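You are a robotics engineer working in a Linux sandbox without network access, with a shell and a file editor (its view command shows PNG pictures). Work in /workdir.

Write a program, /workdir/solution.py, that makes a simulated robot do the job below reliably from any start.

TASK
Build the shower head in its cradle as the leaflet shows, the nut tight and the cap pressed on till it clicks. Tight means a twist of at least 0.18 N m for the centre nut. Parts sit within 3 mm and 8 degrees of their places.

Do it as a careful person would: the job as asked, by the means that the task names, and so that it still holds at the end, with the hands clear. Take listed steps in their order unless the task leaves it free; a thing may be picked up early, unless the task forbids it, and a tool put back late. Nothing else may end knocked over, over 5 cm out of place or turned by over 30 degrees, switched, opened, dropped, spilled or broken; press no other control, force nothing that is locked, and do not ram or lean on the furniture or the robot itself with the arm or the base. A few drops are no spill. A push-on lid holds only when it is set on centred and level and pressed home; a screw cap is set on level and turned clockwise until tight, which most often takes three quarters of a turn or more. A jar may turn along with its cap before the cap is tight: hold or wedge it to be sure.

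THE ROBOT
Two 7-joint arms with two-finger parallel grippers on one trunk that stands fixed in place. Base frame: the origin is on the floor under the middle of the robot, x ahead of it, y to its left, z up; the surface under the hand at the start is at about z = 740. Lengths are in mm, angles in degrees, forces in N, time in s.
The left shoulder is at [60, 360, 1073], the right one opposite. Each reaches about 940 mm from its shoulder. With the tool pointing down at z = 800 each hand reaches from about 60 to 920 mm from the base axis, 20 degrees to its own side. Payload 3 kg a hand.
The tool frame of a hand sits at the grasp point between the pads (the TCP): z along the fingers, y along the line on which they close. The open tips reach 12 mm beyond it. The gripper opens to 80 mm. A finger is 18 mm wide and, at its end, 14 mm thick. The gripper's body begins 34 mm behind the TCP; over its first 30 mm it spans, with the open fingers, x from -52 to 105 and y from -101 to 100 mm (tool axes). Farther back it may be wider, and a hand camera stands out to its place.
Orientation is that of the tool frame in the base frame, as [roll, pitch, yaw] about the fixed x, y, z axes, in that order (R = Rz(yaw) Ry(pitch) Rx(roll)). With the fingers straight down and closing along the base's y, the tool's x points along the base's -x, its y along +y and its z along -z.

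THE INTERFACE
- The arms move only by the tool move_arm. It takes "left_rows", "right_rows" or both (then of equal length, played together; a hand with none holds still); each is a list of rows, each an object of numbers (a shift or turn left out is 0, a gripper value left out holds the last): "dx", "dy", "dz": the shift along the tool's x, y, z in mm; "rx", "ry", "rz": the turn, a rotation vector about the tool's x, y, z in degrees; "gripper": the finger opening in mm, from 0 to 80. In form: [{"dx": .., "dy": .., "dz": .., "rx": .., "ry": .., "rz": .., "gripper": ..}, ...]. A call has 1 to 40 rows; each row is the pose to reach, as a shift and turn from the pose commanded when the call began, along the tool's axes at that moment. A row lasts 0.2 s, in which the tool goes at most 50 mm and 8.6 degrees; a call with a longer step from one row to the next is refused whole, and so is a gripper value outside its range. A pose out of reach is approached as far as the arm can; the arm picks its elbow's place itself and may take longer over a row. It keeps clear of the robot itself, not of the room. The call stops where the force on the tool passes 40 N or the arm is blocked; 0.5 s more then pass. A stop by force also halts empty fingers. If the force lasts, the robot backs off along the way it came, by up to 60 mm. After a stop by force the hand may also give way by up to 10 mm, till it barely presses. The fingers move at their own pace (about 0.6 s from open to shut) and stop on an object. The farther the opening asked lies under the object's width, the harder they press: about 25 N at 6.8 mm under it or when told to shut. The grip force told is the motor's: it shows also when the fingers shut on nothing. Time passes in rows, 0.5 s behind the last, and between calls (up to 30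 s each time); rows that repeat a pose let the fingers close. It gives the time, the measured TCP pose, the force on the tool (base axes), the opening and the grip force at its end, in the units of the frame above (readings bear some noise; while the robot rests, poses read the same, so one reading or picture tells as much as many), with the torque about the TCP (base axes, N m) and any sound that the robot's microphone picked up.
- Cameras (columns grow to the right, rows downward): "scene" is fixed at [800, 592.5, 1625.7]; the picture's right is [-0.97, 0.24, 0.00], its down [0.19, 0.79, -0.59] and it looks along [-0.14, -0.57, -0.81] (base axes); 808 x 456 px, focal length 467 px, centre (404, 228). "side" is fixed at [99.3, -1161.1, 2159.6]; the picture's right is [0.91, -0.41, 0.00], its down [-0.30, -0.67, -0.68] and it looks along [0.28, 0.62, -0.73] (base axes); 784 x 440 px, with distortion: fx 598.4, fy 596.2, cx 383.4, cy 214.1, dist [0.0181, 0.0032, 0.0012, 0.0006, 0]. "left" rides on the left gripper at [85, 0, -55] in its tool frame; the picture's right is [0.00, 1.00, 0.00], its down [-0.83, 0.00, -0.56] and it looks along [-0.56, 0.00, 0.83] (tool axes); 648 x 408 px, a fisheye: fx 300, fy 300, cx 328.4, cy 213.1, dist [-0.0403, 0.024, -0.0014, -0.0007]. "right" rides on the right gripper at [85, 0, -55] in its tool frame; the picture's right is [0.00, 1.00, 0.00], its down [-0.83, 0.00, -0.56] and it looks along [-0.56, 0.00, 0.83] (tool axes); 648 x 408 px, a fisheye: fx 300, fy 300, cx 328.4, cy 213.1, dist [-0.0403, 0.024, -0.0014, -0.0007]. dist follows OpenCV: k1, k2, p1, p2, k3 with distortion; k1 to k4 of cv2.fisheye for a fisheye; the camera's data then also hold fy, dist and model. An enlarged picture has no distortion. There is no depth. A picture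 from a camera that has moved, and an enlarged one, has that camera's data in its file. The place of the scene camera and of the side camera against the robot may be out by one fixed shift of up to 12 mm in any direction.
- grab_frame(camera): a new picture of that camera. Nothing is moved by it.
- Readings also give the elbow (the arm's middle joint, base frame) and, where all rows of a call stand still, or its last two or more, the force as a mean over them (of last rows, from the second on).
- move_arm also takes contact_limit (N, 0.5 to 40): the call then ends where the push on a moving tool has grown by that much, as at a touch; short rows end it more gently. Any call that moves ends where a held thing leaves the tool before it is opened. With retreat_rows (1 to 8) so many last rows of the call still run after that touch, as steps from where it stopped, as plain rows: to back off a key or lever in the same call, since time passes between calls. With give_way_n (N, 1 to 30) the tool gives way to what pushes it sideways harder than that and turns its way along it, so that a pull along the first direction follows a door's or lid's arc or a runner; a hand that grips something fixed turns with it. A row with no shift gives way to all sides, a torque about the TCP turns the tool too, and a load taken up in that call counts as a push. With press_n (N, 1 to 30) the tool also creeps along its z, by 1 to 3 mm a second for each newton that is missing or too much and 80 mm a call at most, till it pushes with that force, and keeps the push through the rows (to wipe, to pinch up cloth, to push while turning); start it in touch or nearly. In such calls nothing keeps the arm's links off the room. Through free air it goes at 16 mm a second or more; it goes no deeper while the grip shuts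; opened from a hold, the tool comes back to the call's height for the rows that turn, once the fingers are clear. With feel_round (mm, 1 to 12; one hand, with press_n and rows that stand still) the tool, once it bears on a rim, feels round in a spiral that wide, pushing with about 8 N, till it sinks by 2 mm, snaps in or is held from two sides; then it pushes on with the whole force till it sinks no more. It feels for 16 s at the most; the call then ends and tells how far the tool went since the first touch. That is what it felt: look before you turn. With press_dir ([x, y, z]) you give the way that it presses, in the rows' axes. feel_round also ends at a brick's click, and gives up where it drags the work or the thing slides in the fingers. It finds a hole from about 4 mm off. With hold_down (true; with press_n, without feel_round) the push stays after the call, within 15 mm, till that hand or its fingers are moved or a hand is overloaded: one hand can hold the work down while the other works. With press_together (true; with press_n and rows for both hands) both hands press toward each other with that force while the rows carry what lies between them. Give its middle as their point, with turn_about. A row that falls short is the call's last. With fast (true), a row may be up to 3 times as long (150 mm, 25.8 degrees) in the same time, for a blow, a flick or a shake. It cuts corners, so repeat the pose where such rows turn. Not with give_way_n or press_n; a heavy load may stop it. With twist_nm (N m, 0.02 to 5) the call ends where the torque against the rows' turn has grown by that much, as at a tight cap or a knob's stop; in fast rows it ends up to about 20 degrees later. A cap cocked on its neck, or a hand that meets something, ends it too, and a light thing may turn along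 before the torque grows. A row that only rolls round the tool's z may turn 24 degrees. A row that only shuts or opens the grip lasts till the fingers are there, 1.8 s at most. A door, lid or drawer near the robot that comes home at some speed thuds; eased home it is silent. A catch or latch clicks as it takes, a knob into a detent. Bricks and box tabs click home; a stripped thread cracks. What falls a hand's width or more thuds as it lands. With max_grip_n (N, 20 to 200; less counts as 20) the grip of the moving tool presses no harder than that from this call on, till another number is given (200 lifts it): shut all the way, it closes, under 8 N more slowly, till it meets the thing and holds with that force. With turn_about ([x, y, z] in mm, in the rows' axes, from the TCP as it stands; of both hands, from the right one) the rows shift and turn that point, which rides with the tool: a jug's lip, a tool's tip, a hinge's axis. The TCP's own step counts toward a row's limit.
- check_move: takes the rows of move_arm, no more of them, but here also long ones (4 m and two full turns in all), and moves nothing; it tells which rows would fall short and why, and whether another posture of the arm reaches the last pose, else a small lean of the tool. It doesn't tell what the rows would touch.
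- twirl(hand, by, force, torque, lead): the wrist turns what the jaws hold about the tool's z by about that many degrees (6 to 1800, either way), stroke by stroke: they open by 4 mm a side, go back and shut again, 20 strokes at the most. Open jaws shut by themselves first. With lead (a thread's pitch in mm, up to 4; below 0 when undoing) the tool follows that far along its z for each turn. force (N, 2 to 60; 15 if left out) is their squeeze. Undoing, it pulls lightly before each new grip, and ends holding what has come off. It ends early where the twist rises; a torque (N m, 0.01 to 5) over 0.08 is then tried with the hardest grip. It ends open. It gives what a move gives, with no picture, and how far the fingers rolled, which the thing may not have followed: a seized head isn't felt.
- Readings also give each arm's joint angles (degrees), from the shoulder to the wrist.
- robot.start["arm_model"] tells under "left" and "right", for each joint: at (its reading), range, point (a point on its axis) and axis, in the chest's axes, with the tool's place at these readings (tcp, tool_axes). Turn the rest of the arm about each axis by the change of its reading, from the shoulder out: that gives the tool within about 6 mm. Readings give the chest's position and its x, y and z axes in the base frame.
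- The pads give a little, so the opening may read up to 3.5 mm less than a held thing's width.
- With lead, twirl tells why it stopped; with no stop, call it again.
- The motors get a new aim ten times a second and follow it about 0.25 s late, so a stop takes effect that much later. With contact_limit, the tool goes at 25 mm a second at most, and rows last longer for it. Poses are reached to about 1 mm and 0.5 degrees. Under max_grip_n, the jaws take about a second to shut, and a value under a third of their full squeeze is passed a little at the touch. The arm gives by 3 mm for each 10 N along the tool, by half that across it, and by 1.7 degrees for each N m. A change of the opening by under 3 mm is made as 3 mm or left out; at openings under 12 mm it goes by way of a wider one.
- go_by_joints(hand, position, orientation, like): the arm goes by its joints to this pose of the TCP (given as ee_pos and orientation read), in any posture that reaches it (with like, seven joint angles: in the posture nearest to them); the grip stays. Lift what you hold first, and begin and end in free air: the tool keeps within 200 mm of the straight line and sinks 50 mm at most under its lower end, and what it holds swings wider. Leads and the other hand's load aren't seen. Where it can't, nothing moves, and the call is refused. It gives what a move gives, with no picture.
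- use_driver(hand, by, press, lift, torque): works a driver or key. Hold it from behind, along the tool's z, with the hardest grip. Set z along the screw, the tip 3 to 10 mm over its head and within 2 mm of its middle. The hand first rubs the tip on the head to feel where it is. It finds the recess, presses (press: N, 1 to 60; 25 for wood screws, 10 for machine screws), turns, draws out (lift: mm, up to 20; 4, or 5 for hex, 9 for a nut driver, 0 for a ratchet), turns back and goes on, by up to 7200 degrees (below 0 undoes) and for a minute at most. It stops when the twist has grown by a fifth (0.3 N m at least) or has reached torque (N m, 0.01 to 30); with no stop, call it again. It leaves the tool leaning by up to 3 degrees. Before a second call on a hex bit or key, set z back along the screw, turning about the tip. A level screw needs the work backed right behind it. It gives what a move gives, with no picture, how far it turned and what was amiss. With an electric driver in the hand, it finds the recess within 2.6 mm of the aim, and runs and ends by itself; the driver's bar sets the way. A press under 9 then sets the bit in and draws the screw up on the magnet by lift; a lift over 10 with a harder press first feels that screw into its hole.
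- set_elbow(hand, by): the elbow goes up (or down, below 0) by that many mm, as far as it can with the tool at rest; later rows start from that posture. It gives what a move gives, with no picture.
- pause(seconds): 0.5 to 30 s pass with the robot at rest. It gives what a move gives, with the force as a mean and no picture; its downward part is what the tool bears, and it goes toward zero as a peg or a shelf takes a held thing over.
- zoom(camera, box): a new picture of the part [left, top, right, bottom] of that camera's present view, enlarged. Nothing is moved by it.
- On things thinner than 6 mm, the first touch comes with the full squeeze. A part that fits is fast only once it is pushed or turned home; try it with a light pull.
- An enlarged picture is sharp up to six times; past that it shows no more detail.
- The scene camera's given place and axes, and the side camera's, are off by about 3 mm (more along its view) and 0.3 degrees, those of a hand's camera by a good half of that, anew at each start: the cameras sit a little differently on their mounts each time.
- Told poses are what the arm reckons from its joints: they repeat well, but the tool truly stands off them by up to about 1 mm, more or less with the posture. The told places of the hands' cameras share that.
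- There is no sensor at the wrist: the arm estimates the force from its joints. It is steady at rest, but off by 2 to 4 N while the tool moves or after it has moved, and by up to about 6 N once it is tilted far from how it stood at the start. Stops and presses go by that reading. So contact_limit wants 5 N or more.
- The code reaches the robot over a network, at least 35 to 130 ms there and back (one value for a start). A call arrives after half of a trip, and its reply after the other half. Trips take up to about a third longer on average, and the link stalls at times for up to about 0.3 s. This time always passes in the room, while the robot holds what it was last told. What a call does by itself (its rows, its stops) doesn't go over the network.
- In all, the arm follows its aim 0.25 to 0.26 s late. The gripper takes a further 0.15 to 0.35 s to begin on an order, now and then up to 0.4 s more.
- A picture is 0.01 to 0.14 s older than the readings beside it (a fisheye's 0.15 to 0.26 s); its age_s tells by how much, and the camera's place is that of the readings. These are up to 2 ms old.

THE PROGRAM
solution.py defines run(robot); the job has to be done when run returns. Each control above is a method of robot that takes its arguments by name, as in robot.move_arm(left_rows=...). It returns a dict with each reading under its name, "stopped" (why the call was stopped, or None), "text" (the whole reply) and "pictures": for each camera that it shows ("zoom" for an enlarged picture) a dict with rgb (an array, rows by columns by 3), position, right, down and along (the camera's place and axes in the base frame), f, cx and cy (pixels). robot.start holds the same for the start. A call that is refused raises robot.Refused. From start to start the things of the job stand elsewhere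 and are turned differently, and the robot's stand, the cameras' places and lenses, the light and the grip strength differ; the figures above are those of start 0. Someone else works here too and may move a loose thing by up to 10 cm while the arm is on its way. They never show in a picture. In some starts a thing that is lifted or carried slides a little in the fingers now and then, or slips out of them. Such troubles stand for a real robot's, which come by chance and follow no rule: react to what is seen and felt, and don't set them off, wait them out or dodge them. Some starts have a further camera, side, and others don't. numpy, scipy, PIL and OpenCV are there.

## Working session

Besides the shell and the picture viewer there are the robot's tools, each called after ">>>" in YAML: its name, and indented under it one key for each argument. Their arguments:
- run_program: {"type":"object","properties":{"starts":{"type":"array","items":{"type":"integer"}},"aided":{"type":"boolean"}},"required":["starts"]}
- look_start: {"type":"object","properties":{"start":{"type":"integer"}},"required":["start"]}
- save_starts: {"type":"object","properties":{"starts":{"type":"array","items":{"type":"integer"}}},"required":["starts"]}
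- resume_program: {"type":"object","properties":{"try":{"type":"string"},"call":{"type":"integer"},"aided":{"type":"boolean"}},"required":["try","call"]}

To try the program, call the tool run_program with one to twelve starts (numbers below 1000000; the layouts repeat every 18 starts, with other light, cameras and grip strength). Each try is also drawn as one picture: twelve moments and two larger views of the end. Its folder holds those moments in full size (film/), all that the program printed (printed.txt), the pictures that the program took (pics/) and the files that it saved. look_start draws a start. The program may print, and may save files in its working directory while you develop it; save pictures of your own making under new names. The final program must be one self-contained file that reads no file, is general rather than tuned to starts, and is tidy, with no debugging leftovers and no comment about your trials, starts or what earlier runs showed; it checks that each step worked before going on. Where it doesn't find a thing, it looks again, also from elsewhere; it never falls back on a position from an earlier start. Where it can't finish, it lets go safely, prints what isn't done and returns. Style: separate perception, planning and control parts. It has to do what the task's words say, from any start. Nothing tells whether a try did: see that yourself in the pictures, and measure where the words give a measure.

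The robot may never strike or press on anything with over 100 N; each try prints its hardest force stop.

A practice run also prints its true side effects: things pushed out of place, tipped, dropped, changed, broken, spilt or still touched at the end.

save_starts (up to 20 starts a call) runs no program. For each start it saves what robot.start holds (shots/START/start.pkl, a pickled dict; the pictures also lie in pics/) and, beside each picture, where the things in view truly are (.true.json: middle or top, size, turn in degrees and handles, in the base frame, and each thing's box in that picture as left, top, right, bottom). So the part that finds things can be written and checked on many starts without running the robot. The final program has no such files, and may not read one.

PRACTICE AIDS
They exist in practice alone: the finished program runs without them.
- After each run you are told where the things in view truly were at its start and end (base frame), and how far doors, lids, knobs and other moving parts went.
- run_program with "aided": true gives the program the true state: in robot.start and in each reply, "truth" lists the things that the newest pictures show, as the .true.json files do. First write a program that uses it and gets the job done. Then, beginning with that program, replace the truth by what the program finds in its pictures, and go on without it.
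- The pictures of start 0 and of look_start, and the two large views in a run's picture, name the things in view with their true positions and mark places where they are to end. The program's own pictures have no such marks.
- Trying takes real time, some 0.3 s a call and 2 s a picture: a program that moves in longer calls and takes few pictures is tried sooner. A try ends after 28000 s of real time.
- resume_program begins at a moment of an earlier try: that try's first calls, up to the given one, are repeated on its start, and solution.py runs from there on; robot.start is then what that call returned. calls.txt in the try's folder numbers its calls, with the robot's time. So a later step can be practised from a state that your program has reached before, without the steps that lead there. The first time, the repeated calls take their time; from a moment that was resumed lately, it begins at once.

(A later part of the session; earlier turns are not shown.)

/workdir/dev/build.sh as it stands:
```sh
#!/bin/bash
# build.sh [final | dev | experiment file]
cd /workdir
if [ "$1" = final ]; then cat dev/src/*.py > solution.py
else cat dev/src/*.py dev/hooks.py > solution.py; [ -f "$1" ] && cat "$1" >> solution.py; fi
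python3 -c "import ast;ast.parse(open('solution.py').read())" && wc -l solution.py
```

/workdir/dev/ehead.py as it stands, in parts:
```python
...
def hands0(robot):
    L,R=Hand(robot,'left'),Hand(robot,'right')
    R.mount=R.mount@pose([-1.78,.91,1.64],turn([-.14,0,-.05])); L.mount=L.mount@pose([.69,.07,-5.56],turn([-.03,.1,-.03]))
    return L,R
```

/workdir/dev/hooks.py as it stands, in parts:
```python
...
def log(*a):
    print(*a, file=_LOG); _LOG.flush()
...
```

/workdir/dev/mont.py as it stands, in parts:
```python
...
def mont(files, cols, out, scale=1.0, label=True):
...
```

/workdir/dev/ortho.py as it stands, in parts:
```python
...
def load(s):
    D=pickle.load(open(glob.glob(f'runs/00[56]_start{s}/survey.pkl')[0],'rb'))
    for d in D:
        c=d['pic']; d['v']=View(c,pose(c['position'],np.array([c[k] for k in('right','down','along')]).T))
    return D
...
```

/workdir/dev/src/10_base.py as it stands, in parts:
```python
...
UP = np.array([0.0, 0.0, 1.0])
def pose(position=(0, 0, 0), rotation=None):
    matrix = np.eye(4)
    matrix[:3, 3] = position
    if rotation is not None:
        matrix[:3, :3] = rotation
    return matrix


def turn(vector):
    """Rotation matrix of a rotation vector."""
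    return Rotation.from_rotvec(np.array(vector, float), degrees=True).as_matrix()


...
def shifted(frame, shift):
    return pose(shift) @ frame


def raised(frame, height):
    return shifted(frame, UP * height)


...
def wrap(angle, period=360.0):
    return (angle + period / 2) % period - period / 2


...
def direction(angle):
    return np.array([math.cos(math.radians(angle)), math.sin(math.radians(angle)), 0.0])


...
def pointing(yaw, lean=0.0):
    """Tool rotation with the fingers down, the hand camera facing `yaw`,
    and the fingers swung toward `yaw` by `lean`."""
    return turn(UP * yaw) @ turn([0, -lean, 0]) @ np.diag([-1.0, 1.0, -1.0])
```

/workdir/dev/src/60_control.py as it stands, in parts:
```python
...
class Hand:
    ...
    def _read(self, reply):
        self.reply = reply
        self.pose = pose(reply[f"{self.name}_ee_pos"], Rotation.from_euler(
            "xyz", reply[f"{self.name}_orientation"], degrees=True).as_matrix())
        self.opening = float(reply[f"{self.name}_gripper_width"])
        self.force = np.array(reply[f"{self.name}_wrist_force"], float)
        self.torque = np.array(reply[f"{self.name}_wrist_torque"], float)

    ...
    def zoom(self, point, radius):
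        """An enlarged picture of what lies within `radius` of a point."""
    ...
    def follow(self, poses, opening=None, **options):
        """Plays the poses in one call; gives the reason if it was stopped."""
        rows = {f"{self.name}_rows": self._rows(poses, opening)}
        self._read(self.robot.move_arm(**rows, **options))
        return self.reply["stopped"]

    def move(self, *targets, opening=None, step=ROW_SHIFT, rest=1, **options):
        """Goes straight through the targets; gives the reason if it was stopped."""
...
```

```bash
cd /workdir; d=$(ls -d runs/* | tail -1); grep -vE "^(left|right|chest|t:)" $d/log.txt | cut -c1-420
```

```text
dict_keys(['stopped', 'text', 't', 'left_ee_pos', 'left_orientation', 'left_wrist_force', 'left_mean force', 'left_wrist_torque', 'left_gripper_width', 'left_grasp_force', 'left_joint angles', 'left_elbow', 'right_ee_pos', 'right_orientation', 'right_wrist_force', 'right_mean force', 'right_wrist_torque', 'right_gripper_width', 'right_grasp_force', 'right_joint angles', 'right_elbow', 'chest position', 'chest axes', 
fingers rolled: 720.0
strokes: 5
True /workdir/runs/012_start0
#1 t=477.5 L twirl n= g= {'by': 1080, 'force': 20, 'torque': 0.25, 'lead': 1.5} -> [648.9, 0.4, 853.9] [-179.7, 0.3, -70.8] F[1.6, -0.6, 2.3] T[-0.02, 0.07, 0.05] w=45.3 gf=0.0 fingers rolled: 940.0 | strokes: 6
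fingers rolled: 940.0
strokes: 6
{'stopped': None, 't': 477.5, 'fingers rolled': 940.0, 'strokes': 6, 'pictures': {}}
[('spray face', [649.0, 1.0, 825.0], [815.0, 835.0], -152.0), ('centre nut', [649.0, 1.0, 843.0], [837.0, 849.0], 113.0), ('shower housing', [649.0, 1.0, 796.0], [745.0, 846.0], -92.0)]
#3 t=479.7 L  n=3 g=0 {'max_grip_n': 200} -> [648.9, 0.4, 853.9] [-179.7, 0.3, -70.8] F[1.5, -1.2, 2.1] T[-0.05, 0.07, 0.03] w=29.1 gf=25.0 
#4 t=480.9 L  n=3 g=  -> [648.9, 0.4, 853.9] [-179.7, 0.3, -72.6] F[0.3, -0.4, 2.2] T[-0.05, -0.09, -0.09] w=29.1 gf=24.9 
#5 t=482.1 L  n=3 g=  -> [648.9, 0.4, 853.9] [-179.7, 0.3, -74.4] F[0.9, 0.1, 2.7] T[0.17, -0.06, 0.01] w=29.1 gf=25.2 
#6 t=483.3 L  n=3 g=  -> [648.9, 0.4, 853.9] [-179.7, 0.3, -76.5] F[1.7, 0.0, 3.0] T[-0.01, 0.11, 0.03] w=29.1 gf=25.1 
[('spray face', [649.0, 1.0, 825.0], [815.0, 835.0], -152.0), ('centre nut', [649.0, 1.0, 843.0], [837.0, 849.0], 107.0), ('shower housing', [649.0, 1.0, 796.0], [745.0, 846.0], -92.0)]
#8 t=484.6 L  n=3 g=  -> [648.9, 0.5, 853.9] [-179.7, 0.3, -78.8] F[2.3, 0.4, 2.2] T[-0.01, 0.2, -0.02] w=29.1 gf=24.7 
#9 t=485.8 L  n=3 g=  -> [648.9, 0.5, 853.9] [-179.7, 0.3, -80.4] F[1.5, -1.8, 1.4] T[0.17, 0.02, 0.09] w=29.1 gf=24.6 
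#10 t=486.9 L  n=3 g=  -> [648.9, 0.5, 853.9] [-179.7, 0.4, -82.8] F[0.3, -0.6, 2.1] T[0.14, -0.09, 0.14] w=29.1 gf=24.8 
[('spray face', [649.0, 1.0, 825.0], [815.0, 835.0], -152.0), ('centre nut', [649.0, 1.0, 843.0], [837.0, 849.0], 101.0), ('shower housing', [649.0, 1.0, 796.0], [745.0, 846.0], -92.0)]
#12 t=488.2 L  n=3 g=  -> [648.8, 0.4, 853.9] [-179.7, 0.4, -84.8] F[-0.1, 0.4, 2.7] T[0.08, 0.16, 0.1] w=29.1 gf=24.3 
#13 t=489.4 L  n=3 g=  -> [648.6, 0.4, 853.9] [-179.7, 0.4, -86.8] F[0.3, 0.0, 1.7] T[-0.1, 0.08, 0.13] w=29.1 gf=24.9 
#14 t=490.6 L  n=3 g=  -> [648.5, 0.4, 853.9] [-179.7, 0.5, -88.7] F[2.1, 0.7, 0.6] T[-0.08, 0.03, -0.01] w=29.1 gf=25.2 
[('spray face', [649.0, 1.0, 825.0], [815.0, 835.0], -153.0), ('centre nut', [649.0, 1.0, 843.0], [837.0, 849.0], 96.0), ('shower housing', [649.0, 1.0, 796.0], [745.0, 846.0], -92.0)]
#16 t=491.9 L  n=3 g=  -> [648.5, 0.5, 853.9] [-179.7, 0.1, -90.4] F[1.5, 1.6, 0.4] T[-0.11, 0.03, 0.04] w=29.1 gf=24.6 
#17 t=493.1 L  n=3 g=  -> [648.8, 0.3, 853.9] [180.0, 0.4, -92.7] F[0.0, 2.1, 0.3] T[-0.03, 0.27, -0.09] w=29.1 gf=25.1 
#18 t=494.3 L  n=3 g=  -> [648.7, 0.6, 853.9] [-179.8, 0.4, -94.8] F[2.0, -0.7, 0.6] T[-0.08, -0.1, -0.01] w=29.1 gf=24.9 
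[('spray face', [649.0, 1.0, 825.0], [815.0, 835.0], -153.0), ('centre nut', [649.0, 1.0, 843.0], [837.0, 849.0], 90.0), ('shower housing', [649.0, 1.0, 796.0], [745.0, 846.0], -93.0)]
#20 t=495.3 L  n=3 g=  -> [649.7, 0.8, 854.0] [-179.7, 0.2, -95.0] F[0.2, -1.7, 0.9] T[-0.27, -0.07, 0.07] w=29.1 gf=25.1 left hand out of reach, approached as far as the arm can: row 1 (row 1: joint 7 at its end (1 is at the shoulder); short by 1.0 mm and 5.0 degrees)
[('spray face', [650.0, 1.0, 825.0], [815.0, 835.0], -152.0), ('centre nut', [650.0, 1.0, 843.0], [837.0, 849.0], 91.0), ('shower housing', [650.0, 1.0, 796.0], [745.0, 846.0], -92.0)]
#22 t=496.2 L  n=3 g=  -> [649.7, 0.8, 854.0] [-179.7, 0.3, -95.0] F[0.5, -2.3, 0.7] T[-0.25, -0.09, 0.07] w=29.1 gf=25.1 left hand out of reach, approached as far as the arm can: row 1 (row 1: joint 7 at its end (1 is at the shoulder); short by 0.0 mm and 5.0 degrees)
[('spray face', [650.0, 1.0, 825.0], [815.0, 835.0], -152.0), ('centre nut', [650.0, 1.0, 843.0], [837.0, 849.0], 91.0), ('shower housing', [650.0, 1.0, 796.0], [745.0, 846.0], -92.0)]
#24 t=497.1 L  n=3 g=  -> [649.7, 0.8, 854.0] [-179.7, 0.3, -95.0] F[0.1, -2.5, 0.8] T[-0.24, -0.12, 0.06] w=29.1 gf=24.6 left hand out of reach, approached as far as the arm can: row 1 (row 1: joint 7 at its end (1 is at the shoulder); short by 0.0 mm and 5.0 degrees)
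[('spray face', [650.0, 1.0, 825.0], [815.0, 835.0], -152.0), ('centre nut', [650.0, 1.0, 843.0], [837.0, 849.0], 91.0), ('shower housing', [650.0, 1.0, 796.0], [745.0, 846.0], -92.0)]
#26 t=498.0 L  n=3 g=  -> [649.7, 0.8, 854.0] [-179.7, 0.3, -95.0] F[0.0, -2.6, 0.7] T[-0.24, -0.14, 0.06] w=29.1 gf=24.9 left hand out of reach, approached as far as the arm can: row 1 (row 1: joint 7 at its end (1 is at the shoulder); short by 0.0 mm and 5.0 degrees)
[('spray face', [650.0, 1.0, 825.0], [815.0, 835.0], -152.0), ('centre nut', [650.0, 1.0, 843.0], [837.0, 849.0], 91.0), ('shower housing', [650.0, 1.0, 796.0], [745.0, 846.0], -92.0)]
```

```bash
cd /workdir; sed -n 323,327p runs/012_start0/calls.txt | cut -c1-150; cat > dev/e4.py <<'E'
def experiment(robot):
    def T(): robot.grab_frame(camera='scene'); log([(t['name'],t['centre'],t['foot_top_z'],t['yaw']) for t in robot.truth if t['name'] in('centre nut','shower housing','spray face')])
    for k in range(3):
        r=robot.twirl(hand='left',by=720,force=20,torque=.25,lead=1.5); log({k:v for k,v in r.items() if not k.startswith(('left','right','text','chest','truth'))}); T()
        if r['fingers rolled']<700: break
    r=robot.move_arm(left_rows=[dict(rz=-20*k) for k in (1,2,3,3)])
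    r=robot.move_arm(left_rows=[dict(gripper=0)]*3,max_grip_n=200)
    for k in range(14):
        r=robot.move_arm(left_rows=[dict(rz=1.5),dict(rz=1.5),dict(rz=1.5)])
        if k%2==1: T()
    for k in range(3):
        r=robot.move_arm(left_rows=[dict(rz=5),dict(rz=10),dict(rz=10)]); T()
E
dev/build.sh dev/e4.py
```

```text
323 372.1 s zoom
324 414.6 s twirl
325 477.5 s twirl
326 477.6 s grab_frame
327 479.7 s move_arm
684 solution.py
```

>>> resume_program:
  try: "012_start0"
  call: 325
  aided: true

```text
start 0: the program ran to its end; ended at 563 s after 31 calls; force stops 0; side effects: hk centre nut is still touched; picture: runs/013_start0/film.png
truly, at the start (base frame, mm): white strainer middle [442.0, -160.0, 744.0], turned -35.0 degrees; flow limiter middle [535.0, -279.0, 744.0], turned 124.0 degrees; rubber seal middle [585.0, 195.0, 753.0], turned -90.0 degrees; pod carrier middle [769.0, 183.0, 757.0], turned 177.0 degrees; rain pod middle [633.0, -140.0, 750.0], turned -41.0 degrees; mist pod middle [695.0, -151.0, 750.0], turned 25.0 degrees; rain pod middle [529.0, -50.0, 750.0], turned -95.0 degrees; mist pod middle [799.0, -56.0, 750.0], turned -168.0 degrees; rain pod middle [534.0, -179.0, 750.0], turned -86.0 degrees; mist pod middle [854.0, -237.0, 750.0], turned -92.0 degrees; pulse turbine middle [500.0, -365.0, 745.0], turned -149.0 degrees; spray face middle [710.0, -369.0, 750.0], turned 166.0 degrees; centre nut middle [481.0, 69.0, 746.0], turned -39.0 degrees; trim cap middle [734.0, 359.0, 748.0], turned -24.0 degrees; shower housing middle [650.0, 0.0, 796.0], turned -90.0 degrees
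truly, at the end (base frame, mm): rain pod middle [676.0, -36.0, 821.0], turned -161.0 degrees; mist pod middle [630.0, -40.0, 821.0], turned -137.0 degrees; rain pod middle [670.0, 44.0, 821.0], turned 158.0 degrees; mist pod middle [696.0, 5.0, 821.0], turned -30.0 degrees; rain pod middle [604.0, -1.0, 821.0], turned 160.0 degrees; mist pod middle [624.0, 40.0, 821.0], turned 174.0 degrees; spray face middle [650.0, 1.0, 825.0], turned 94.0 degrees; centre nut middle [650.0, 1.0, 841.0], turned -154.0 degrees; trim cap middle [734.0, 359.0, 748.0], turned -24.0 degrees; shower housing middle [650.0, 1.0, 796.0], turned 154.0 degrees; leaflet middle [1000.0, 8.0, 873.0], turned -89.0 degrees
```

```bash
cd /workdir; d=$(ls -d runs/* | tail -1); grep -vE "^(left|right|chest|t:)" $d/log.txt | cut -c1-420
```

```text
#1 t=537.8 L twirl n= g= {'by': 720, 'force': 20, 'torque': 0.25, 'lead': 1.5} -> [649.3, -0.3, 853.5] [-179.3, 0.5, -95.3] F[0.2, 0.6, 2.8] T[-0.07, 0.02, 0.01] w=45.3 gf=0.1 fingers rolled: 600.0 | strokes: 6
{'stopped': None, 't': 537.8, 'fingers rolled': 600.0, 'strokes': 6, 'pictures': {}}
[('spray face', [650.0, 1.0, 825.0], [815.0, 835.0], 138.0), ('centre nut', [649.0, 1.0, 841.0], [835.0, 847.0], -109.0), ('shower housing', [649.0, 1.0, 796.0], [745.0, 846.0], -162.0)]
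#3 t=539.3 L  n=4 g=  -> [649.9, -0.4, 853.6] [-179.3, -0.1, -35.6] F[2.7, 0.6, -0.2] T[-0.07, 0.3, -0.03] w=45.3 gf=0.0 
#4 t=540.9 L  n=3 g=0 {'max_grip_n': 200} -> [649.9, -0.5, 853.6] [-179.3, -0.1, -35.7] F[2.8, 0.1, -0.4] T[-0.06, 0.28, -0.03] w=28.2 gf=26.0 
#5 t=542.1 L  n=3 g=  -> [649.9, -0.6, 853.6] [-179.4, -0.1, -36.9] F[2.1, 0.1, 0.1] T[-0.01, 0.1, 0.13] w=28.2 gf=24.7 
#6 t=543.3 L  n=3 g=  -> [649.8, -0.6, 853.6] [-179.4, -0.1, -38.2] F[2.6, -0.1, 0.2] T[-0.16, 0.35, 0.34] w=28.2 gf=25.3 
[('spray face', [650.0, 1.0, 825.0], [815.0, 835.0], 136.0), ('centre nut', [649.0, 1.0, 841.0], [835.0, 847.0], -111.0), ('shower housing', [649.0, 1.0, 796.0], [745.0, 846.0], -164.0)]
#8 t=544.6 L  n=3 g=  -> [649.9, -0.7, 853.5] [-179.4, -0.2, -39.9] F[1.9, 0.8, 0.9] T[-0.09, 0.09, 0.15] w=28.2 gf=25.2 
#9 t=545.8 L  n=3 g=  -> [649.9, -0.7, 853.5] [-179.5, -0.2, -41.3] F[2.6, 0.2, 0.8] T[-0.26, 0.33, 0.4] w=28.2 gf=25.0 
[('spray face', [650.0, 1.0, 825.0], [815.0, 835.0], 134.0), ('centre nut', [649.0, 1.0, 841.0], [835.0, 847.0], -114.0), ('shower housing', [649.0, 1.0, 796.0], [745.0, 846.0], -166.0)]
#11 t=547.1 L  n=3 g=  -> [649.9, -0.8, 853.5] [-179.5, -0.2, -42.7] F[2.1, -0.2, 0.6] T[-0.07, 0.12, 0.2] w=28.2 gf=25.0 
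#12 t=548.3 L  n=3 g=  -> [649.9, -0.8, 853.5] [-179.5, -0.2, -44.1] F[1.4, 1.1, 1.1] T[-0.18, 0.18, 0.2] w=28.2 gf=25.0 
[('spray face', [650.0, 1.0, 825.0], [815.0, 835.0], 131.0), ('centre nut', [649.0, 1.0, 841.0], [835.0, 847.0], -116.0), ('shower housing', [649.0, 1.0, 796.0], [745.0, 846.0], -169.0)]
#14 t=549.6 L  n=3 g=  -> [649.7, -1.3, 853.4] [-179.4, 0.0, -46.0] F[4.0, -0.8, 1.4] T[-0.23, 0.21, 0.16] w=28.2 gf=25.0 
#15 t=550.8 L  n=3 g=  -> [649.7, -1.3, 853.4] [-179.4, -0.1, -47.3] F[0.7, -1.1, 1.6] T[-0.13, -0.13, 0.12] w=28.2 gf=24.7 
[('spray face', [650.0, 1.0, 825.0], [815.0, 835.0], 128.0), ('centre nut', [649.0, 1.0, 841.0], [835.0, 847.0], -119.0), ('shower housing', [649.0, 1.0, 796.0], [745.0, 846.0], -171.0)]
#17 t=552.0 L  n=3 g=  -> [649.8, -1.2, 853.4] [-179.5, -0.1, -48.7] F[-0.5, 1.2, 2.3] T[-0.09, -0.15, 0.12] w=28.2 gf=26.0 
#18 t=553.2 L  n=3 g=  -> [649.7, -1.2, 853.3] [-179.5, 0.0, -50.3] F[0.6, 1.9, 1.7] T[-0.26, 0.21, 0.32] w=28.2 gf=25.0 
[('spray face', [650.0, 1.0, 825.0], [815.0, 835.0], 126.0), ('centre nut', [649.0, 1.0, 841.0], [835.0, 847.0], -122.0), ('shower housing', [649.0, 1.0, 795.0], [745.0, 846.0], -174.0)]
#20 t=554.5 L  n=3 g=  -> [649.7, -1.2, 853.3] [-179.6, 0.0, -51.8] F[0.3, 0.4, 2.5] T[-0.04, 0.02, 0.25] w=28.2 gf=24.8 
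#21 t=555.7 L  n=3 g=  -> [649.7, -1.1, 853.3] [-179.3, 0.0, -53.5] F[1.1, 0.0, 1.9] T[-0.17, 0.14, 0.11] w=28.2 gf=24.7 
[('spray face', [650.0, 1.0, 825.0], [815.0, 835.0], 123.0), ('centre nut', [649.0, 1.0, 841.0], [835.0, 847.0], -125.0), ('shower housing', [649.0, 1.0, 796.0], [745.0, 846.0], -177.0)]
#23 t=557.0 L  n=3 g=  -> [649.7, -1.1, 853.3] [-179.3, 0.0, -54.8] F[0.9, -0.3, 1.5] T[-0.11, 0.12, 0.15] w=28.2 gf=25.1 
#24 t=558.2 L  n=3 g=  -> [649.6, -1.1, 853.3] [-179.3, 0.0, -56.2] F[1.8, -0.1, 1.3] T[-0.12, 0.3, 0.16] w=28.2 gf=25.1 
[('spray face', [650.0, 1.0, 825.0], [815.0, 835.0], 120.0), ('centre nut', [649.0, 1.0, 841.0], [835.0, 847.0], -128.0), ('shower housing', [649.0, 1.0, 796.0], [745.0, 846.0], -180.0)]
#26 t=559.5 L  n=3 g=  -> [649.4, -1.5, 853.1] [-179.2, 0.3, -66.5] F[0.8, 1.9, 3.0] T[-0.35, 0.25, 0.17] w=28.5 gf=24.7 
[('spray face', [650.0, 1.0, 825.0], [815.0, 835.0], 111.0), ('centre nut', [649.0, 1.0, 841.0], [835.0, 847.0], -137.0), ('shower housing', [649.0, 1.0, 796.0], [745.0, 846.0], 171.0)]
#28 t=560.8 L  n=3 g=  -> [649.4, -1.1, 853.1] [-179.4, 0.2, -76.2] F[0.7, 0.4, 2.6] T[-0.19, 0.33, 0.25] w=28.5 gf=25.4 
[('spray face', [650.0, 1.0, 825.0], [815.0, 835.0], 103.0), ('centre nut', [649.0, 1.0, 841.0], [835.0, 847.0], -145.0), ('shower housing', [649.0, 1.0, 796.0], [745.0, 846.0], 163.0)]
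#30 t=562.9 L  n=3 g=  -> [649.3, -1.0, 853.1] [-179.4, 0.3, -86.5] F[2.0, -0.7, 2.5] T[-0.07, 0.21, 0.09] w=28.5 gf=25.2 
[('spray face', [650.0, 1.0, 825.0], [815.0, 835.0], 94.0), ('centre nut', [650.0, 1.0, 841.0], [835.0, 847.0], -154.0), ('shower housing', [650.0, 1.0, 796.0], [745.0, 846.0], 154.0)]
```

```bash
cd /workdir
sed -n 324,328p runs/013_start0/calls.txt | cut -c1-150; cat > dev/e4.py <<'E'
def experiment(robot):
    def T():
        robot.grab_frame(camera='scene'); d={t['name']:t for t in robot.truth}; n,h=d['centre nut'],d['shower housing']; log('      nut',n['centre'],n['yaw'],'housing',h['centre'],h['yaw'],'rel',wrap(n['yaw']-h['yaw']))
    r=robot.move_arm(left_rows=[dict(rz=-20*k,dz=.5*k) for k in (1,2,3,4,5,6,7,7)])
    r=robot.move_arm(left_rows=[dict(gripper=0)]*3,max_grip_n=200); T()
    for P,n in ((8,7),(15,8),(25,10)):
      log('PRESS',P)
      r=robot.move_arm(left_rows=[dict(rz=0)]*8,press_n=P)
      for k in range(n):
        r=robot.move_arm(left_rows=[dict(rz=1),dict(rz=2),dict(rz=3),dict(rz=4),dict(rz=4)],press_n=P); T()
E
dev/build.sh dev/e4.py
```

```text
324 414.6 s twirl
325 477.5 s twirl
326 537.8 s twirl
327 537.9 s grab_frame
328 539.3 s move_arm
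682 solution.py
```

>>> resume_program:
  try: "013_start0"
  call: 326
  aided: true

```text
start 0: the program ran to its end; ended at 591 s after 56 calls; force stops 0; side effects: hk face is still touched; hk centre nut is still touched; picture: runs/014_start0/film.png
truly, at the start (base frame, mm): white strainer middle [442.0, -160.0, 744.0], turned -35.0 degrees; flow limiter middle [535.0, -279.0, 744.0], turned 124.0 degrees; rubber seal middle [585.0, 195.0, 753.0], turned -90.0 degrees; pod carrier middle [769.0, 183.0, 757.0], turned 177.0 degrees; rain pod middle [633.0, -140.0, 750.0], turned -41.0 degrees; mist pod middle [695.0, -151.0, 750.0], turned 25.0 degrees; rain pod middle [529.0, -50.0, 750.0], turned -95.0 degrees; mist pod middle [799.0, -56.0, 750.0], turned -168.0 degrees; rain pod middle [534.0, -179.0, 750.0], turned -86.0 degrees; mist pod middle [854.0, -237.0, 750.0], turned -92.0 degrees; pulse turbine middle [500.0, -365.0, 745.0], turned -149.0 degrees; spray face middle [710.0, -369.0, 750.0], turned 166.0 degrees; centre nut middle [481.0, 69.0, 746.0], turned -39.0 degrees; trim cap middle [734.0, 359.0, 748.0], turned -24.0 degrees; shower housing middle [650.0, 0.0, 796.0], turned -90.0 degrees
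truly, at the end (base frame, mm): rain pod middle [693.0, -14.0, 821.0], turned -123.0 degrees; mist pod middle [659.0, -45.0, 821.0], turned -99.0 degrees; rain pod middle [640.0, 46.0, 821.0], turned -164.0 degrees; mist pod middle [684.0, 31.0, 821.0], turned 8.0 degrees; rain pod middle [616.0, -30.0, 821.0], turned -163.0 degrees; mist pod middle [606.0, 15.0, 821.0], turned -148.0 degrees; spray face middle [650.0, 0.0, 825.0], turned 131.0 degrees; centre nut middle [650.0, 0.0, 841.0], turned -132.0 degrees; trim cap middle [734.0, 359.0, 748.0], turned -24.0 degrees; shower housing middle [650.0, 0.0, 796.0], turned -168.0 degrees; leaflet middle [1000.0, 8.0, 873.0], turned -89.0 degrees
```

```bash
cd /workdir; d=$(ls -d runs/* | tail -1); grep -vE "^(left|right|chest|t:)" $d/log.txt | sed 's/n=. g= {.*} ->//' | cut -c1-260
```

```text
#1 t=540.0 L  n=8 g=  -> [649.4, -0.2, 850.3] [179.9, -0.8, 44.6] F[1.7, 0.8, 1.1] T[0.08, 0.17, 0.0] w=45.3 gf=0.1 
#2 t=541.6 L  n=3 g=0 {'max_grip_n': 200} -> [649.3, -0.2, 850.2] [179.9, -0.8, 44.5] F[0.5, 2.4, 2.2] T[0.0, 0.13, 0.08] w=29.1 gf=24.9 
      nut [650.0, 0.0, 841.0] -109.0 housing [650.0, 0.0, 796.0] -162.0 rel 53.0
PRESS 8
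#4 t=543.9 L   [649.3, -0.2, 850.2] [179.8, -0.8, 44.5] F[0.2, 1.6, 6.6] T[0.04, 0.11, 0.07] w=29.1 gf=24.8 
#5 t=545.5 L   [649.4, -0.4, 849.6] [179.7, -0.8, 40.6] F[-0.8, 2.0, 8.9] T[0.05, 0.08, 0.17] w=29.1 gf=25.0 
      nut [650.0, 0.0, 841.0] -109.0 housing [650.0, 0.0, 796.0] -162.0 rel 53.0
#7 t=547.2 L   [649.4, -0.4, 849.2] [179.8, -0.6, 36.8] F[-0.1, 3.2, 7.7] T[-0.21, 0.15, 0.16] w=29.1 gf=25.5 
      nut [650.0, 0.0, 841.0] -109.0 housing [650.0, 0.0, 796.0] -162.0 rel 53.0
#9 t=548.9 L   [649.3, -0.4, 848.8] [179.7, -0.9, 32.7] F[0.1, 3.7, 7.8] T[-0.15, 0.13, 0.12] w=28.8 gf=25.2 
      nut [650.0, 0.0, 841.0] -109.0 housing [650.0, 0.0, 796.0] -162.0 rel 53.0
#11 t=550.6 L   [649.3, -0.5, 848.3] [-179.9, -1.0, 28.5] F[0.1, 2.6, 8.8] T[-0.06, 0.02, 0.22] w=28.5 gf=24.5 
      nut [650.0, 0.0, 841.0] -109.0 housing [650.0, 0.0, 796.0] -162.0 rel 53.0
#13 t=552.3 L   [649.8, -0.5, 848.0] [-180.0, -0.8, 24.7] F[-0.3, 1.9, 7.9] T[-0.06, 0.05, 0.41] w=28.5 gf=25.3 
      nut [650.0, 0.0, 841.0] -110.0 housing [650.0, 0.0, 796.0] -162.0 rel 52.0
#15 t=554.0 L   [650.1, -0.8, 847.7] [-179.9, -0.8, 21.0] F[2.9, 2.0, 8.1] T[-0.22, -0.11, 0.38] w=28.5 gf=25.0 
      nut [651.0, 0.0, 841.0] -112.0 housing [651.0, 0.0, 796.0] -164.0 rel 52.0
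#17 t=555.7 L   [649.8, -1.1, 847.6] [-180.0, -0.8, 16.9] F[3.9, -0.8, 7.4] T[0.06, 0.09, 0.23] w=28.5 gf=25.0 
      nut [650.0, 0.0, 841.0] -116.0 housing [650.0, 0.0, 796.0] -166.0 rel 50.0
PRESS 15
#19 t=558.0 L   [649.8, -1.1, 847.5] [179.9, -0.9, 16.8] F[1.7, 2.5, 14.2] T[-0.14, 0.07, 0.18] w=28.5 gf=25.6 
#20 t=559.5 L   [650.1, -1.3, 847.1] [179.9, -0.8, 13.0] F[1.7, 0.8, 14.9] T[-0.17, 0.09, 0.44] w=28.5 gf=24.9 
      nut [651.0, -1.0, 841.0] -119.0 housing [651.0, -1.0, 796.0] -167.0 rel 48.0
#22 t=561.2 L   [650.1, -1.3, 847.1] [180.0, -0.9, 9.0] F[1.0, 0.7, 14.9] T[-0.29, 0.16, 0.48] w=28.5 gf=25.5 
      nut [651.0, -1.0, 841.0] -122.0 housing [651.0, -1.0, 796.0] -167.0 rel 45.0
#24 t=562.9 L   [650.1, -1.3, 847.1] [-179.9, -0.8, 5.1] F[2.4, 1.0, 13.5] T[-0.27, 0.19, 0.6] w=28.5 gf=25.2 
      nut [650.0, -1.0, 841.0] -126.0 housing [650.0, -1.0, 796.0] -167.0 rel 41.0
#26 t=564.6 L   [650.1, -1.3, 847.0] [-179.9, -0.8, 0.9] F[0.8, -0.8, 15.4] T[-0.01, 0.06, 0.45] w=28.8 gf=24.7 
      nut [651.0, -1.0, 841.0] -127.0 housing [651.0, -1.0, 796.0] -167.0 rel 40.0
#28 t=566.3 L   [650.2, -1.3, 847.0] [-179.8, -0.7, -3.1] F[1.7, 1.8, 16.6] T[-0.29, 0.14, 0.43] w=29.1 gf=25.2 
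      nut [651.0, -1.0, 841.0] -128.0 housing [651.0, -1.0, 796.0] -167.0 rel 39.0
#30 t=568.0 L   [650.5, -1.3, 847.0] [-179.9, -0.6, -7.1] F[2.0, 1.4, 15.5] T[-0.47, 0.24, 0.26] w=29.1 gf=25.6 
      nut [651.0, -1.0, 841.0] -128.0 housing [651.0, -1.0, 796.0] -167.0 rel 39.0
#32 t=569.7 L   [650.8, -1.6, 847.1] [-179.8, -0.9, -11.2] F[4.4, -1.4, 13.8] T[-0.27, 0.1, 0.39] w=29.1 gf=25.1 
      nut [650.0, -1.0, 841.0] -129.0 housing [650.0, -1.0, 796.0] -167.0 rel 38.0
#34 t=571.4 L   [650.8, -1.6, 847.1] [-179.8, -1.0, -15.2] F[4.4, -0.1, 14.6] T[-0.34, -0.02, 0.15] w=29.1 gf=25.3 
      nut [650.0, 0.0, 841.0] -129.0 housing [650.0, 0.0, 796.0] -168.0 rel 39.0
PRESS 25
#36 t=573.6 L   [650.8, -1.6, 847.0] [-179.8, -1.0, -15.3] F[-1.1, 4.0, 24.7] T[-0.31, 0.03, 0.12] w=28.8 gf=24.4 
#37 t=575.2 L   [651.6, -1.8, 847.1] [-179.9, -0.7, -19.3] F[2.6, 2.1, 24.2] T[-0.3, 0.01, 0.3] w=28.5 gf=25.6 
      nut [650.0, 0.0, 841.0] -129.0 housing [650.0, 0.0, 796.0] -168.0 rel 39.0
#39 t=576.9 L   [651.8, -2.1, 847.1] [-179.8, -0.9, -23.3] F[4.2, 2.2, 27.8] T[-0.12, 0.03, -0.03] w=28.5 gf=25.4 
      nut [650.0, 0.0, 841.0] -129.0 housing [650.0, 0.0, 796.0] -168.0 rel 39.0
#41 t=578.6 L   [651.9, -2.3, 847.0] [-179.8, -0.7, -27.1] F[2.8, 0.8, 22.9] T[-0.49, 0.29, 0.6] w=28.5 gf=24.7 
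      nut [650.0, 0.0, 841.0] -130.0 housing [650.0, 0.0, 796.0] -168.0 rel 38.0
#43 t=580.3 L   [651.6, -2.3, 847.0] [-179.9, -0.7, -31.0] F[1.8, 1.9, 25.0] T[-0.32, 0.3, 0.45] w=28.8 gf=24.8 
      nut [650.0, 0.0, 841.0] -131.0 housing [650.0, 0.0, 796.0] -168.0 rel 37.0
#45 t=582.0 L   [651.4, -2.4, 847.0] [-179.8, -0.8, -35.2] F[3.0, 0.1, 23.5] T[-0.13, 0.26, 0.31] w=29.1 gf=24.8 
      nut [650.0, 0.0, 841.0] -131.0 housing [650.0, 0.0, 796.0] -168.0 rel 37.0
#47 t=583.7 L   [651.5, -2.7, 847.0] [-179.8, -0.8, -38.8] F[2.3, -1.9, 23.9] T[-0.31, 0.34, 0.4] w=29.1 gf=25.4 
      nut [650.0, 0.0, 841.0] -131.0 housing [650.0, 0.0, 796.0] -168.0 rel 37.0
#49 t=585.4 L   [651.7, -3.4, 847.1] [-179.8, -0.8, -43.1] F[5.8, -2.6, 25.5] T[-0.02, 0.24, 0.35] w=29.1 gf=24.8 
      nut [650.0, 0.0, 841.0] -132.0 housing [650.0, 0.0, 796.0] -168.0 rel 36.0
#51 t=587.0 L   [652.0, -3.8, 847.0] [-179.7, -0.9, -47.3] F[6.3, -3.2, 25.2] T[-0.24, 0.37, 0.24] w=29.1 gf=25.0 
      nut [650.0, 0.0, 841.0] -132.0 housing [650.0, 0.0, 796.0] -168.0 rel 36.0
#53 t=588.7 L   [652.0, -4.6, 846.9] [-179.6, -0.7, -51.5] F[6.7, -4.8, 24.0] T[-0.44, 0.47, 0.23] w=28.8 gf=25.1 
      nut [650.0, 0.0, 841.0] -132.0 housing [650.0, 0.0, 796.0] -168.0 rel 36.0
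#55 t=590.4 L   [651.8, -4.8, 846.9] [-179.7, -0.9, -55.4] F[5.3, -7.4, 24.4] T[-0.28, 0.16, 0.07] w=28.5 gf=24.8 
      nut [650.0, 0.0, 841.0] -132.0 housing [650.0, 0.0, 796.0] -168.0 rel 36.0
```

```bash
cd /workdir; cat >> dev/ehead.py <<'E'
def resumed0(robot):
    now=robot.start; robot.start=_pk.load(open('/workdir/shots/0/start.pkl','rb')); L,R=hands0(robot); L._read(now); R._read(now); return L,R
E
cat dev/ehead.py > dev/e4.py; cat >> dev/e4.py <<'E'
def experiment(robot):
    def T():
        robot.grab_frame(camera='scene'); d={t['name']:t for t in robot.truth}; n,h=d['centre nut'],d['shower housing']; log('      nut',n['centre'],n['yaw'],'housing',h['centre'],h['yaw'],'rel',wrap(n['yaw']-h['yaw']))
    L,R=resumed0(robot); c=np.array([649.6,-.5,740])
    yaw=70
    L.follow([L.pose@pose([0,0,0],turn([0,0,-20*k])) for k in range(1,6)])
    L.move(pose(c+109.5*UP,pointing(yaw-180+24)),rest=2)
    Rr=pointing(yaw,58); edge=c+85*UP-70*direction(yaw); g=pose(edge-Rr@[9,0,12],Rr)
    R.move(shifted(g,-100*direction(yaw)+120*UP),opening=0); R.move(shifted(g,-40*direction(yaw)+10*UP)); R.move(raised(g,6),step=10)
    R.follow([R.pose]*10,press_n=15,press_dir=(Rr.T@-UP).round(3).tolist(),hold_down=True); log('   vs',R.pose[:3,3]-g[:3,3]); T()
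    cv2.imwrite('sc.png',robot.zoom(camera='scene',box=[330,130,490,280])['pictures']['zoom']['rgb'][...,::-1])
    for rep in range(2):
        r=robot.move_arm(left_rows=[dict(gripper=0)]*3,max_grip_n=200)
        for k in range(16):
            r=robot.move_arm(left_rows=[dict(rz=1.5),dict(rz=3),dict(rz=3)]); log('      R',r['right_wrist_force'],r['right_wrist_torque'])
            if k%2: T()
        robot.move_arm(left_rows=[dict(gripper=38)]*2); robot.move_arm(left_rows=[dict(rz=-16*k) for k in(1,2,3,3)]); T()
E
dev/build.sh dev/e4.py
```

```text
725 solution.py
```

>>> resume_program:
  try: "013_start0"
  call: 326
  aided: true

```text
start 0: the program ran to its end; ended at 601 s after 64 calls; force stops 0; side effects: hk face is still touched; picture: runs/015_start0/film.png
truly, at the start (base frame, mm): white strainer middle [442.0, -160.0, 744.0], turned -35.0 degrees; flow limiter middle [535.0, -279.0, 744.0], turned 124.0 degrees; rubber seal middle [585.0, 195.0, 753.0], turned -90.0 degrees; pod carrier middle [769.0, 183.0, 757.0], turned 177.0 degrees; rain pod middle [633.0, -140.0, 750.0], turned -41.0 degrees; mist pod middle [695.0, -151.0, 750.0], turned 25.0 degrees; rain pod middle [529.0, -50.0, 750.0], turned -95.0 degrees; mist pod middle [799.0, -56.0, 750.0], turned -168.0 degrees; rain pod middle [534.0, -179.0, 750.0], turned -86.0 degrees; mist pod middle [854.0, -237.0, 750.0], turned -92.0 degrees; pulse turbine middle [500.0, -365.0, 745.0], turned -149.0 degrees; spray face middle [710.0, -369.0, 750.0], turned 166.0 degrees; centre nut middle [481.0, 69.0, 746.0], turned -39.0 degrees; trim cap middle [734.0, 359.0, 748.0], turned -24.0 degrees; shower housing middle [650.0, 0.0, 796.0], turned -90.0 degrees
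truly, at the end (base frame, mm): rain pod middle [694.0, -9.0, 821.0], turned -118.0 degrees; mist pod middle [663.0, -43.0, 821.0], turned -94.0 degrees; rain pod middle [636.0, 45.0, 821.0], turned -159.0 degrees; mist pod middle [681.0, 35.0, 821.0], turned 13.0 degrees; rain pod middle [618.0, -32.0, 821.0], turned -158.0 degrees; mist pod middle [605.0, 12.0, 821.0], turned -143.0 degrees; spray face middle [651.0, 1.0, 825.0], turned 137.0 degrees; centre nut middle [650.0, 0.0, 841.0], turned -115.0 degrees; trim cap middle [734.0, 359.0, 748.0], turned -24.0 degrees; shower housing middle [650.0, 0.0, 796.0], turned -163.0 degrees; leaflet middle [1000.0, 8.0, 873.0], turned -89.0 degrees
```

```bash
cd /workdir; d=$(ls -d runs/* | tail -1); head -9 $d/log.txt | cut -c1-330; tail -n +10 $d/log.txt | grep -v "^      R" | sed -E 's/^#[0-9]+ t=[0-9.]+ L .*\] F/F/; s/housing .*\] / h /; s/nut \[.*\] //' | cut -c1-150; cp $d/sc.png view/a.png
```

```text
#1 t=539.5 L  n=5 g=  -> [650.0, -0.1, 853.5] [-179.7, -0.5, 4.7] F[1.8, 0.9, 0.4] T[-0.06, 0.16, 0.14] w=45.3 gf=0.1 
#2 t=542.8 L  n=14 g=  -> [649.2, -1.2, 850.2] [179.7, -0.1, 93.9] F[1.4, 0.4, 1.9] T[-0.06, -0.01, -0.04] w=45.3 gf=0.0 
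#3 t=546.0 R  n=13 g=0.0  -> [589.1, -164.7, 958.4] [-180.0, 57.9, -110.1] F[-2.5, -2.6, -2.3] T[0.31, -0.37, -0.27] w=0.0 gf=19.4 
#4 t=547.4 R  n=4 g=  -> [610.5, -109.1, 849.5] [-180.0, 58.1, -109.9] F[-2.5, -1.0, -1.7] T[0.28, -0.16, -0.17] w=0.0 gf=19.7 
#5 t=549.2 R  n=6 g=  -> [624.5, -71.5, 844.9] [179.9, 58.0, -110.0] F[-1.8, -1.0, -2.0] T[0.3, -0.27, -0.21] w=0.0 gf=19.4 
#6 t=551.8 R  n=10 g= {'press_n': 15, 'press_dir': [0.848, 0.0, 0.53], 'hold_down': True} -> [624.6, -70.7, 839.5] [-179.7, 58.4, -109.6] F[-2.0, -0.4, 13.7] T[0.35, -0.25, -0.11] w=0.0 gf=19.2 
   vs [0.79 0.66 0.51]
      nut [649.0, 1.0, 841.0] -109.0 housing [649.0, 1.0, 796.0] -162.0 rel 53.0
#9 t=553.6 L  n=3 g=0 {'max_grip_n': 200} -> [649.0, -0.9, 850.2] [179.8, 0.0, 93.8] F[3.2, 0.8, 0.5] T[-0.17, -0.09, 0.19] w=28.8 gf=25.0 
F[2.5, 2.0, 2.2] T[-0.29, 0.11, -0.11] w=28.8 gf=24.5 
F[3.8, 2.8, -0.1] T[-0.2, 0.26, 0.1] w=28.5 gf=23.9 
      -109.0  h -162.0 rel 53.0
F[4.2, 0.9, 0.6] T[-0.07, 0.29, 0.26] w=28.5 gf=23.7 
F[4.1, 1.1, 1.0] T[-0.2, 0.04, 0.39] w=28.5 gf=23.7 
      -111.0  h -162.0 rel 51.0
F[3.3, 1.7, 1.1] T[-0.01, 0.32, 0.18] w=28.5 gf=24.1 
F[2.6, 0.4, 1.5] T[-0.02, 0.4, 0.16] w=28.8 gf=24.9 
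      -112.0  h -162.0 rel 50.0
F[2.3, -0.1, 2.0] T[-0.07, -0.03, 0.36] w=29.1 gf=25.3 
F[2.6, 1.0, 0.8] T[-0.05, 0.23, 0.23] w=29.1 gf=24.7 
      -113.0  h -162.0 rel 49.0
F[1.8, -0.7, 1.2] T[-0.01, -0.18, 0.13] w=29.1 gf=25.0 
F[2.4, 1.1, 0.8] T[-0.24, -0.13, -0.05] w=29.1 gf=25.0 
      -113.0  h -162.0 rel 49.0
F[3.3, 0.7, 1.5] T[-0.13, 0.21, -0.01] w=29.1 gf=25.0 
F[0.3, 1.8, 1.5] T[-0.04, 0.25, 0.12] w=28.8 gf=24.5 
      -113.0  h -162.0 rel 49.0
F[-0.4, 2.2, 0.1] T[-0.08, 0.04, 0.18] w=28.5 gf=24.0 
F[0.0, 0.2, 1.1] T[0.01, 0.05, 0.17] w=28.5 gf=23.6 
      -113.0  h -162.0 rel 49.0
F[4.4, 1.5, 0.9] T[-0.2, 0.21, 0.17] w=28.5 gf=23.6 
F[4.1, 1.1, 1.1] T[-0.27, 0.19, 0.37] w=28.8 gf=25.0 
      -114.0  h -163.0 rel 49.0
F[2.1, 1.3, 1.2] T[-0.2, 0.19, 0.2] w=37.8 gf=0.1 
F[1.8, 1.3, 0.6] T[-0.15, 0.13, 0.04] w=37.8 gf=0.1 
      -114.0  h -163.0 rel 49.0
F[2.9, 3.4, 0.0] T[-0.02, 0.3, 0.25] w=29.1 gf=25.2 
F[3.3, 3.3, 0.0] T[-0.24, 0.22, 0.16] w=29.1 gf=24.9 
F[3.2, 1.6, 0.5] T[-0.18, 0.2, 0.1] w=28.8 gf=25.3 
      -113.0  h -162.0 rel 49.0
F[3.6, 0.9, 0.7] T[-0.13, 0.08, -0.04] w=28.5 gf=24.9 
F[3.9, 1.4, 0.1] T[-0.18, -0.06, 0.36] w=28.5 gf=25.6 
      -113.0  h -162.0 rel 49.0
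F[4.0, 2.2, 0.5] T[-0.44, 0.13, 0.34] w=28.5 gf=24.6 
F[4.3, 1.8, 0.9] T[-0.02, 0.27, 0.1] w=28.8 gf=25.1 
      -114.0  h -162.0 rel 48.0
F[3.8, 3.0, 0.0] T[-0.31, 0.04, 0.3] w=29.1 gf=25.2 
F[3.8, 1.8, 1.2] T[-0.18, 0.3, 0.18] w=29.1 gf=24.9 
      -114.0  h -162.0 rel 48.0
F[3.2, 1.9, 1.6] T[-0.13, 0.23, 0.14] w=29.1 gf=25.3 
F[2.9, 0.4, 1.6] T[-0.24, 0.01, 0.06] w=29.1 gf=25.3 
      -114.0  h -162.0 rel 48.0
F[3.2, 0.6, 0.1] T[-0.12, 0.1, 0.0] w=29.1 gf=25.1 
F[1.6, 0.3, 1.2] T[0.0, -0.08, 0.11] w=28.8 gf=24.7 
      -114.0  h -162.0 rel 48.0
F[-2.2, 2.0, 0.9] T[0.0, 0.0, 0.0] w=28.5 gf=24.8 
F[-1.8, 1.7, 1.1] T[-0.16, -0.17, 0.15] w=28.5 gf=24.9 
      -114.0  h -162.0 rel 48.0
F[2.7, -0.3, 1.2] T[0.03, -0.1, 0.4] w=28.5 gf=24.9 
F[1.6, -0.1, 0.5] T[-0.26, -0.08, 0.39] w=28.5 gf=24.3 
      -115.0  h -163.0 rel 48.0
F[0.6, 0.7, 0.9] T[-0.17, 0.06, 0.06] w=38.8 gf=0.0 
F[2.7, 0.4, 1.1] T[-0.03, 0.24, 0.24] w=38.8 gf=0.0 
      -115.0  h -163.0 rel 48.0
```

View /workdir/view/a.png

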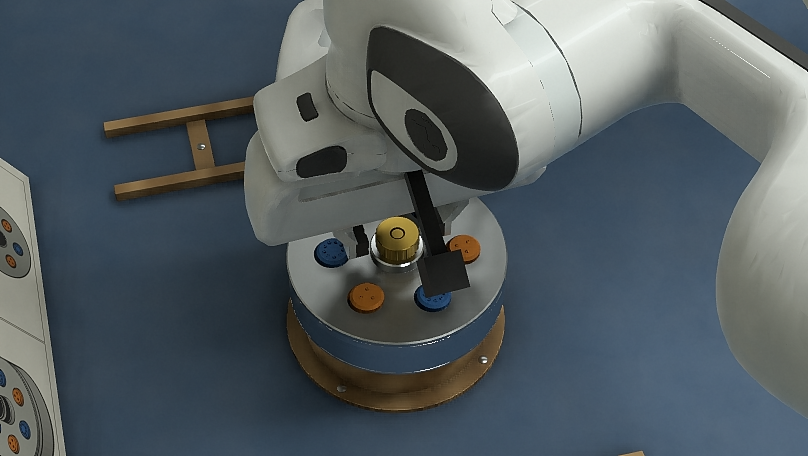

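>>> save_starts:
  starts: [18,37,56,75,94,1013,20032,300051,400070,999989,555,7777]

```text
shots/18: start.pkl, pics/000_scene.true.json, pics/000_right.true.json, pics/000_left.true.json, pics/000_side.true.json
shots/37: start.pkl, pics/000_scene.true.json, pics/000_right.true.json, pics/000_left.true.json, pics/000_side.true.json
shots/56: start.pkl, pics/000_scene.true.json, pics/000_right.true.json, pics/000_left.true.json, pics/000_side.true.json
shots/75: start.pkl, pics/000_scene.true.json, pics/000_right.true.json, pics/000_left.true.json, pics/000_side.true.json
shots/94: start.pkl, pics/000_scene.true.json, pics/000_right.true.json, pics/000_left.true.json, pics/000_side.true.json
shots/1013: start.pkl, pics/000_scene.true.json, pics/000_right.true.json, pics/000_left.true.json, pics/000_side.true.json
shots/20032: start.pkl, pics/000_scene.true.json, pics/000_right.true.json, pics/000_left.true.json, pics/000_side.true.json
shots/300051: start.pkl, pics/000_scene.true.json, pics/000_right.true.json, pics/000_left.true.json, pics/000_side.true.json
shots/400070: start.pkl, pics/000_scene.true.json, pics/000_right.true.json, pics/000_left.true.json, pics/000_side.true.json
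shots/999989: start.pkl, pics/000_scene.true.json, pics/000_right.true.json, pics/000_left.true.json, pics/000_side.true.json
shots/555: start.pkl, pics/000_scene.true.json, pics/000_right.true.json, pics/000_left.true.json, pics/000_side.true.json
shots/7777: start.pkl, pics/000_scene.true.json, pics/000_right.true.json, pics/000_left.true.json, pics/000_side.true.json
```

```bash
cd /workdir; python3 - <<'E'
import sys,json,pickle; sys.path.insert(0,'dev'); from mont import mont
S=[18,37,56,75,94,1013,20032,300051,400070,999989,555,7777]
mont([f'shots/{s}/pics/000_scene.png' for s in S],3,'view/a.png',.5)
for s in S:
    T=json.load(open(f'shots/{s}/pics/000_scene.true.json'))['things']; st=pickle.load(open(f'shots/{s}/start.pkl','rb'))
    print(s,s%18,[(t['centre'],t['yaw']) for t in T if 'housing' in t['name']],min(t['foot_top_z'][0] for t in T),st['chest position'],st['left_ee_pos'],round(st['pictures']['left']['f']),st['pictures']['left']['rgb'].shape)
E
```

```text
18 0 [([650.0, 0.0, 796.0], -90.0)] 740.0 [0.0, -0.0, 1073.1] [617.8, 246.2, 1097.0] 300 (408, 648, 3)
37 1 [([650.0, 0.0, 796.0], -90.0)] 739.0 [0.1, 0.0, 1073.0] [562.7, 273.7, 1120.6] 300 (408, 648, 3)
56 2 [([650.0, 50.0, 796.0], -90.0)] 740.0 [0.1, 0.1, 1073.1] [572.3, 333.1, 1032.2] 300 (408, 648, 3)
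75 3 [([650.0, 0.0, 796.0], -90.0)] 740.0 [-0.0, -0.2, 1073.2] [653.2, 217.3, 1041.8] 300 (408, 648, 3)
94 4 [([650.0, -100.0, 796.0], -90.0)] 740.0 [0.1, -0.1, 1072.9] [530.8, 192.0, 1110.0] 300 (408, 648, 3)
1013 5 [([650.0, 0.0, 796.0], -90.0)] 740.0 [-0.2, -0.1, 1073.1] [600.2, 278.7, 1032.6] 300 (408, 648, 3)
20032 16 [([700.0, -50.0, 796.0], -90.0)] 740.0 [-0.0, 0.1, 1073.0] [518.3, 244.0, 1054.0] 300 (408, 648, 3)
300051 9 [([650.0, -50.0, 796.0], -90.0)] 737.0 [-0.2, 0.1, 1073.0] [492.9, 163.0, 1072.5] 300 (408, 648, 3)
400070 2 [([650.0, 50.0, 796.0], -90.0)] 740.0 [-0.0, -0.1, 1072.9] [459.5, 351.1, 1093.6] 300 (408, 648, 3)
999989 17 [([700.0, -50.0, 796.0], -90.0)] 740.0 [0.0, 0.1, 1073.1] [506.2, 147.9, 1024.9] 300 (408, 648, 3)
555 15 [([700.0, -100.0, 796.0], -90.0)] 738.0 [0.2, -0.1, 1073.0] [575.2, 150.8, 1022.1] 300 (408, 648, 3)
7777 1 [([650.0, 0.0, 796.0], -90.0)] 739.0 [0.1, -0.1, 1072.9] [517.0, 247.7, 1065.6] 300 (408, 648, 3)
```

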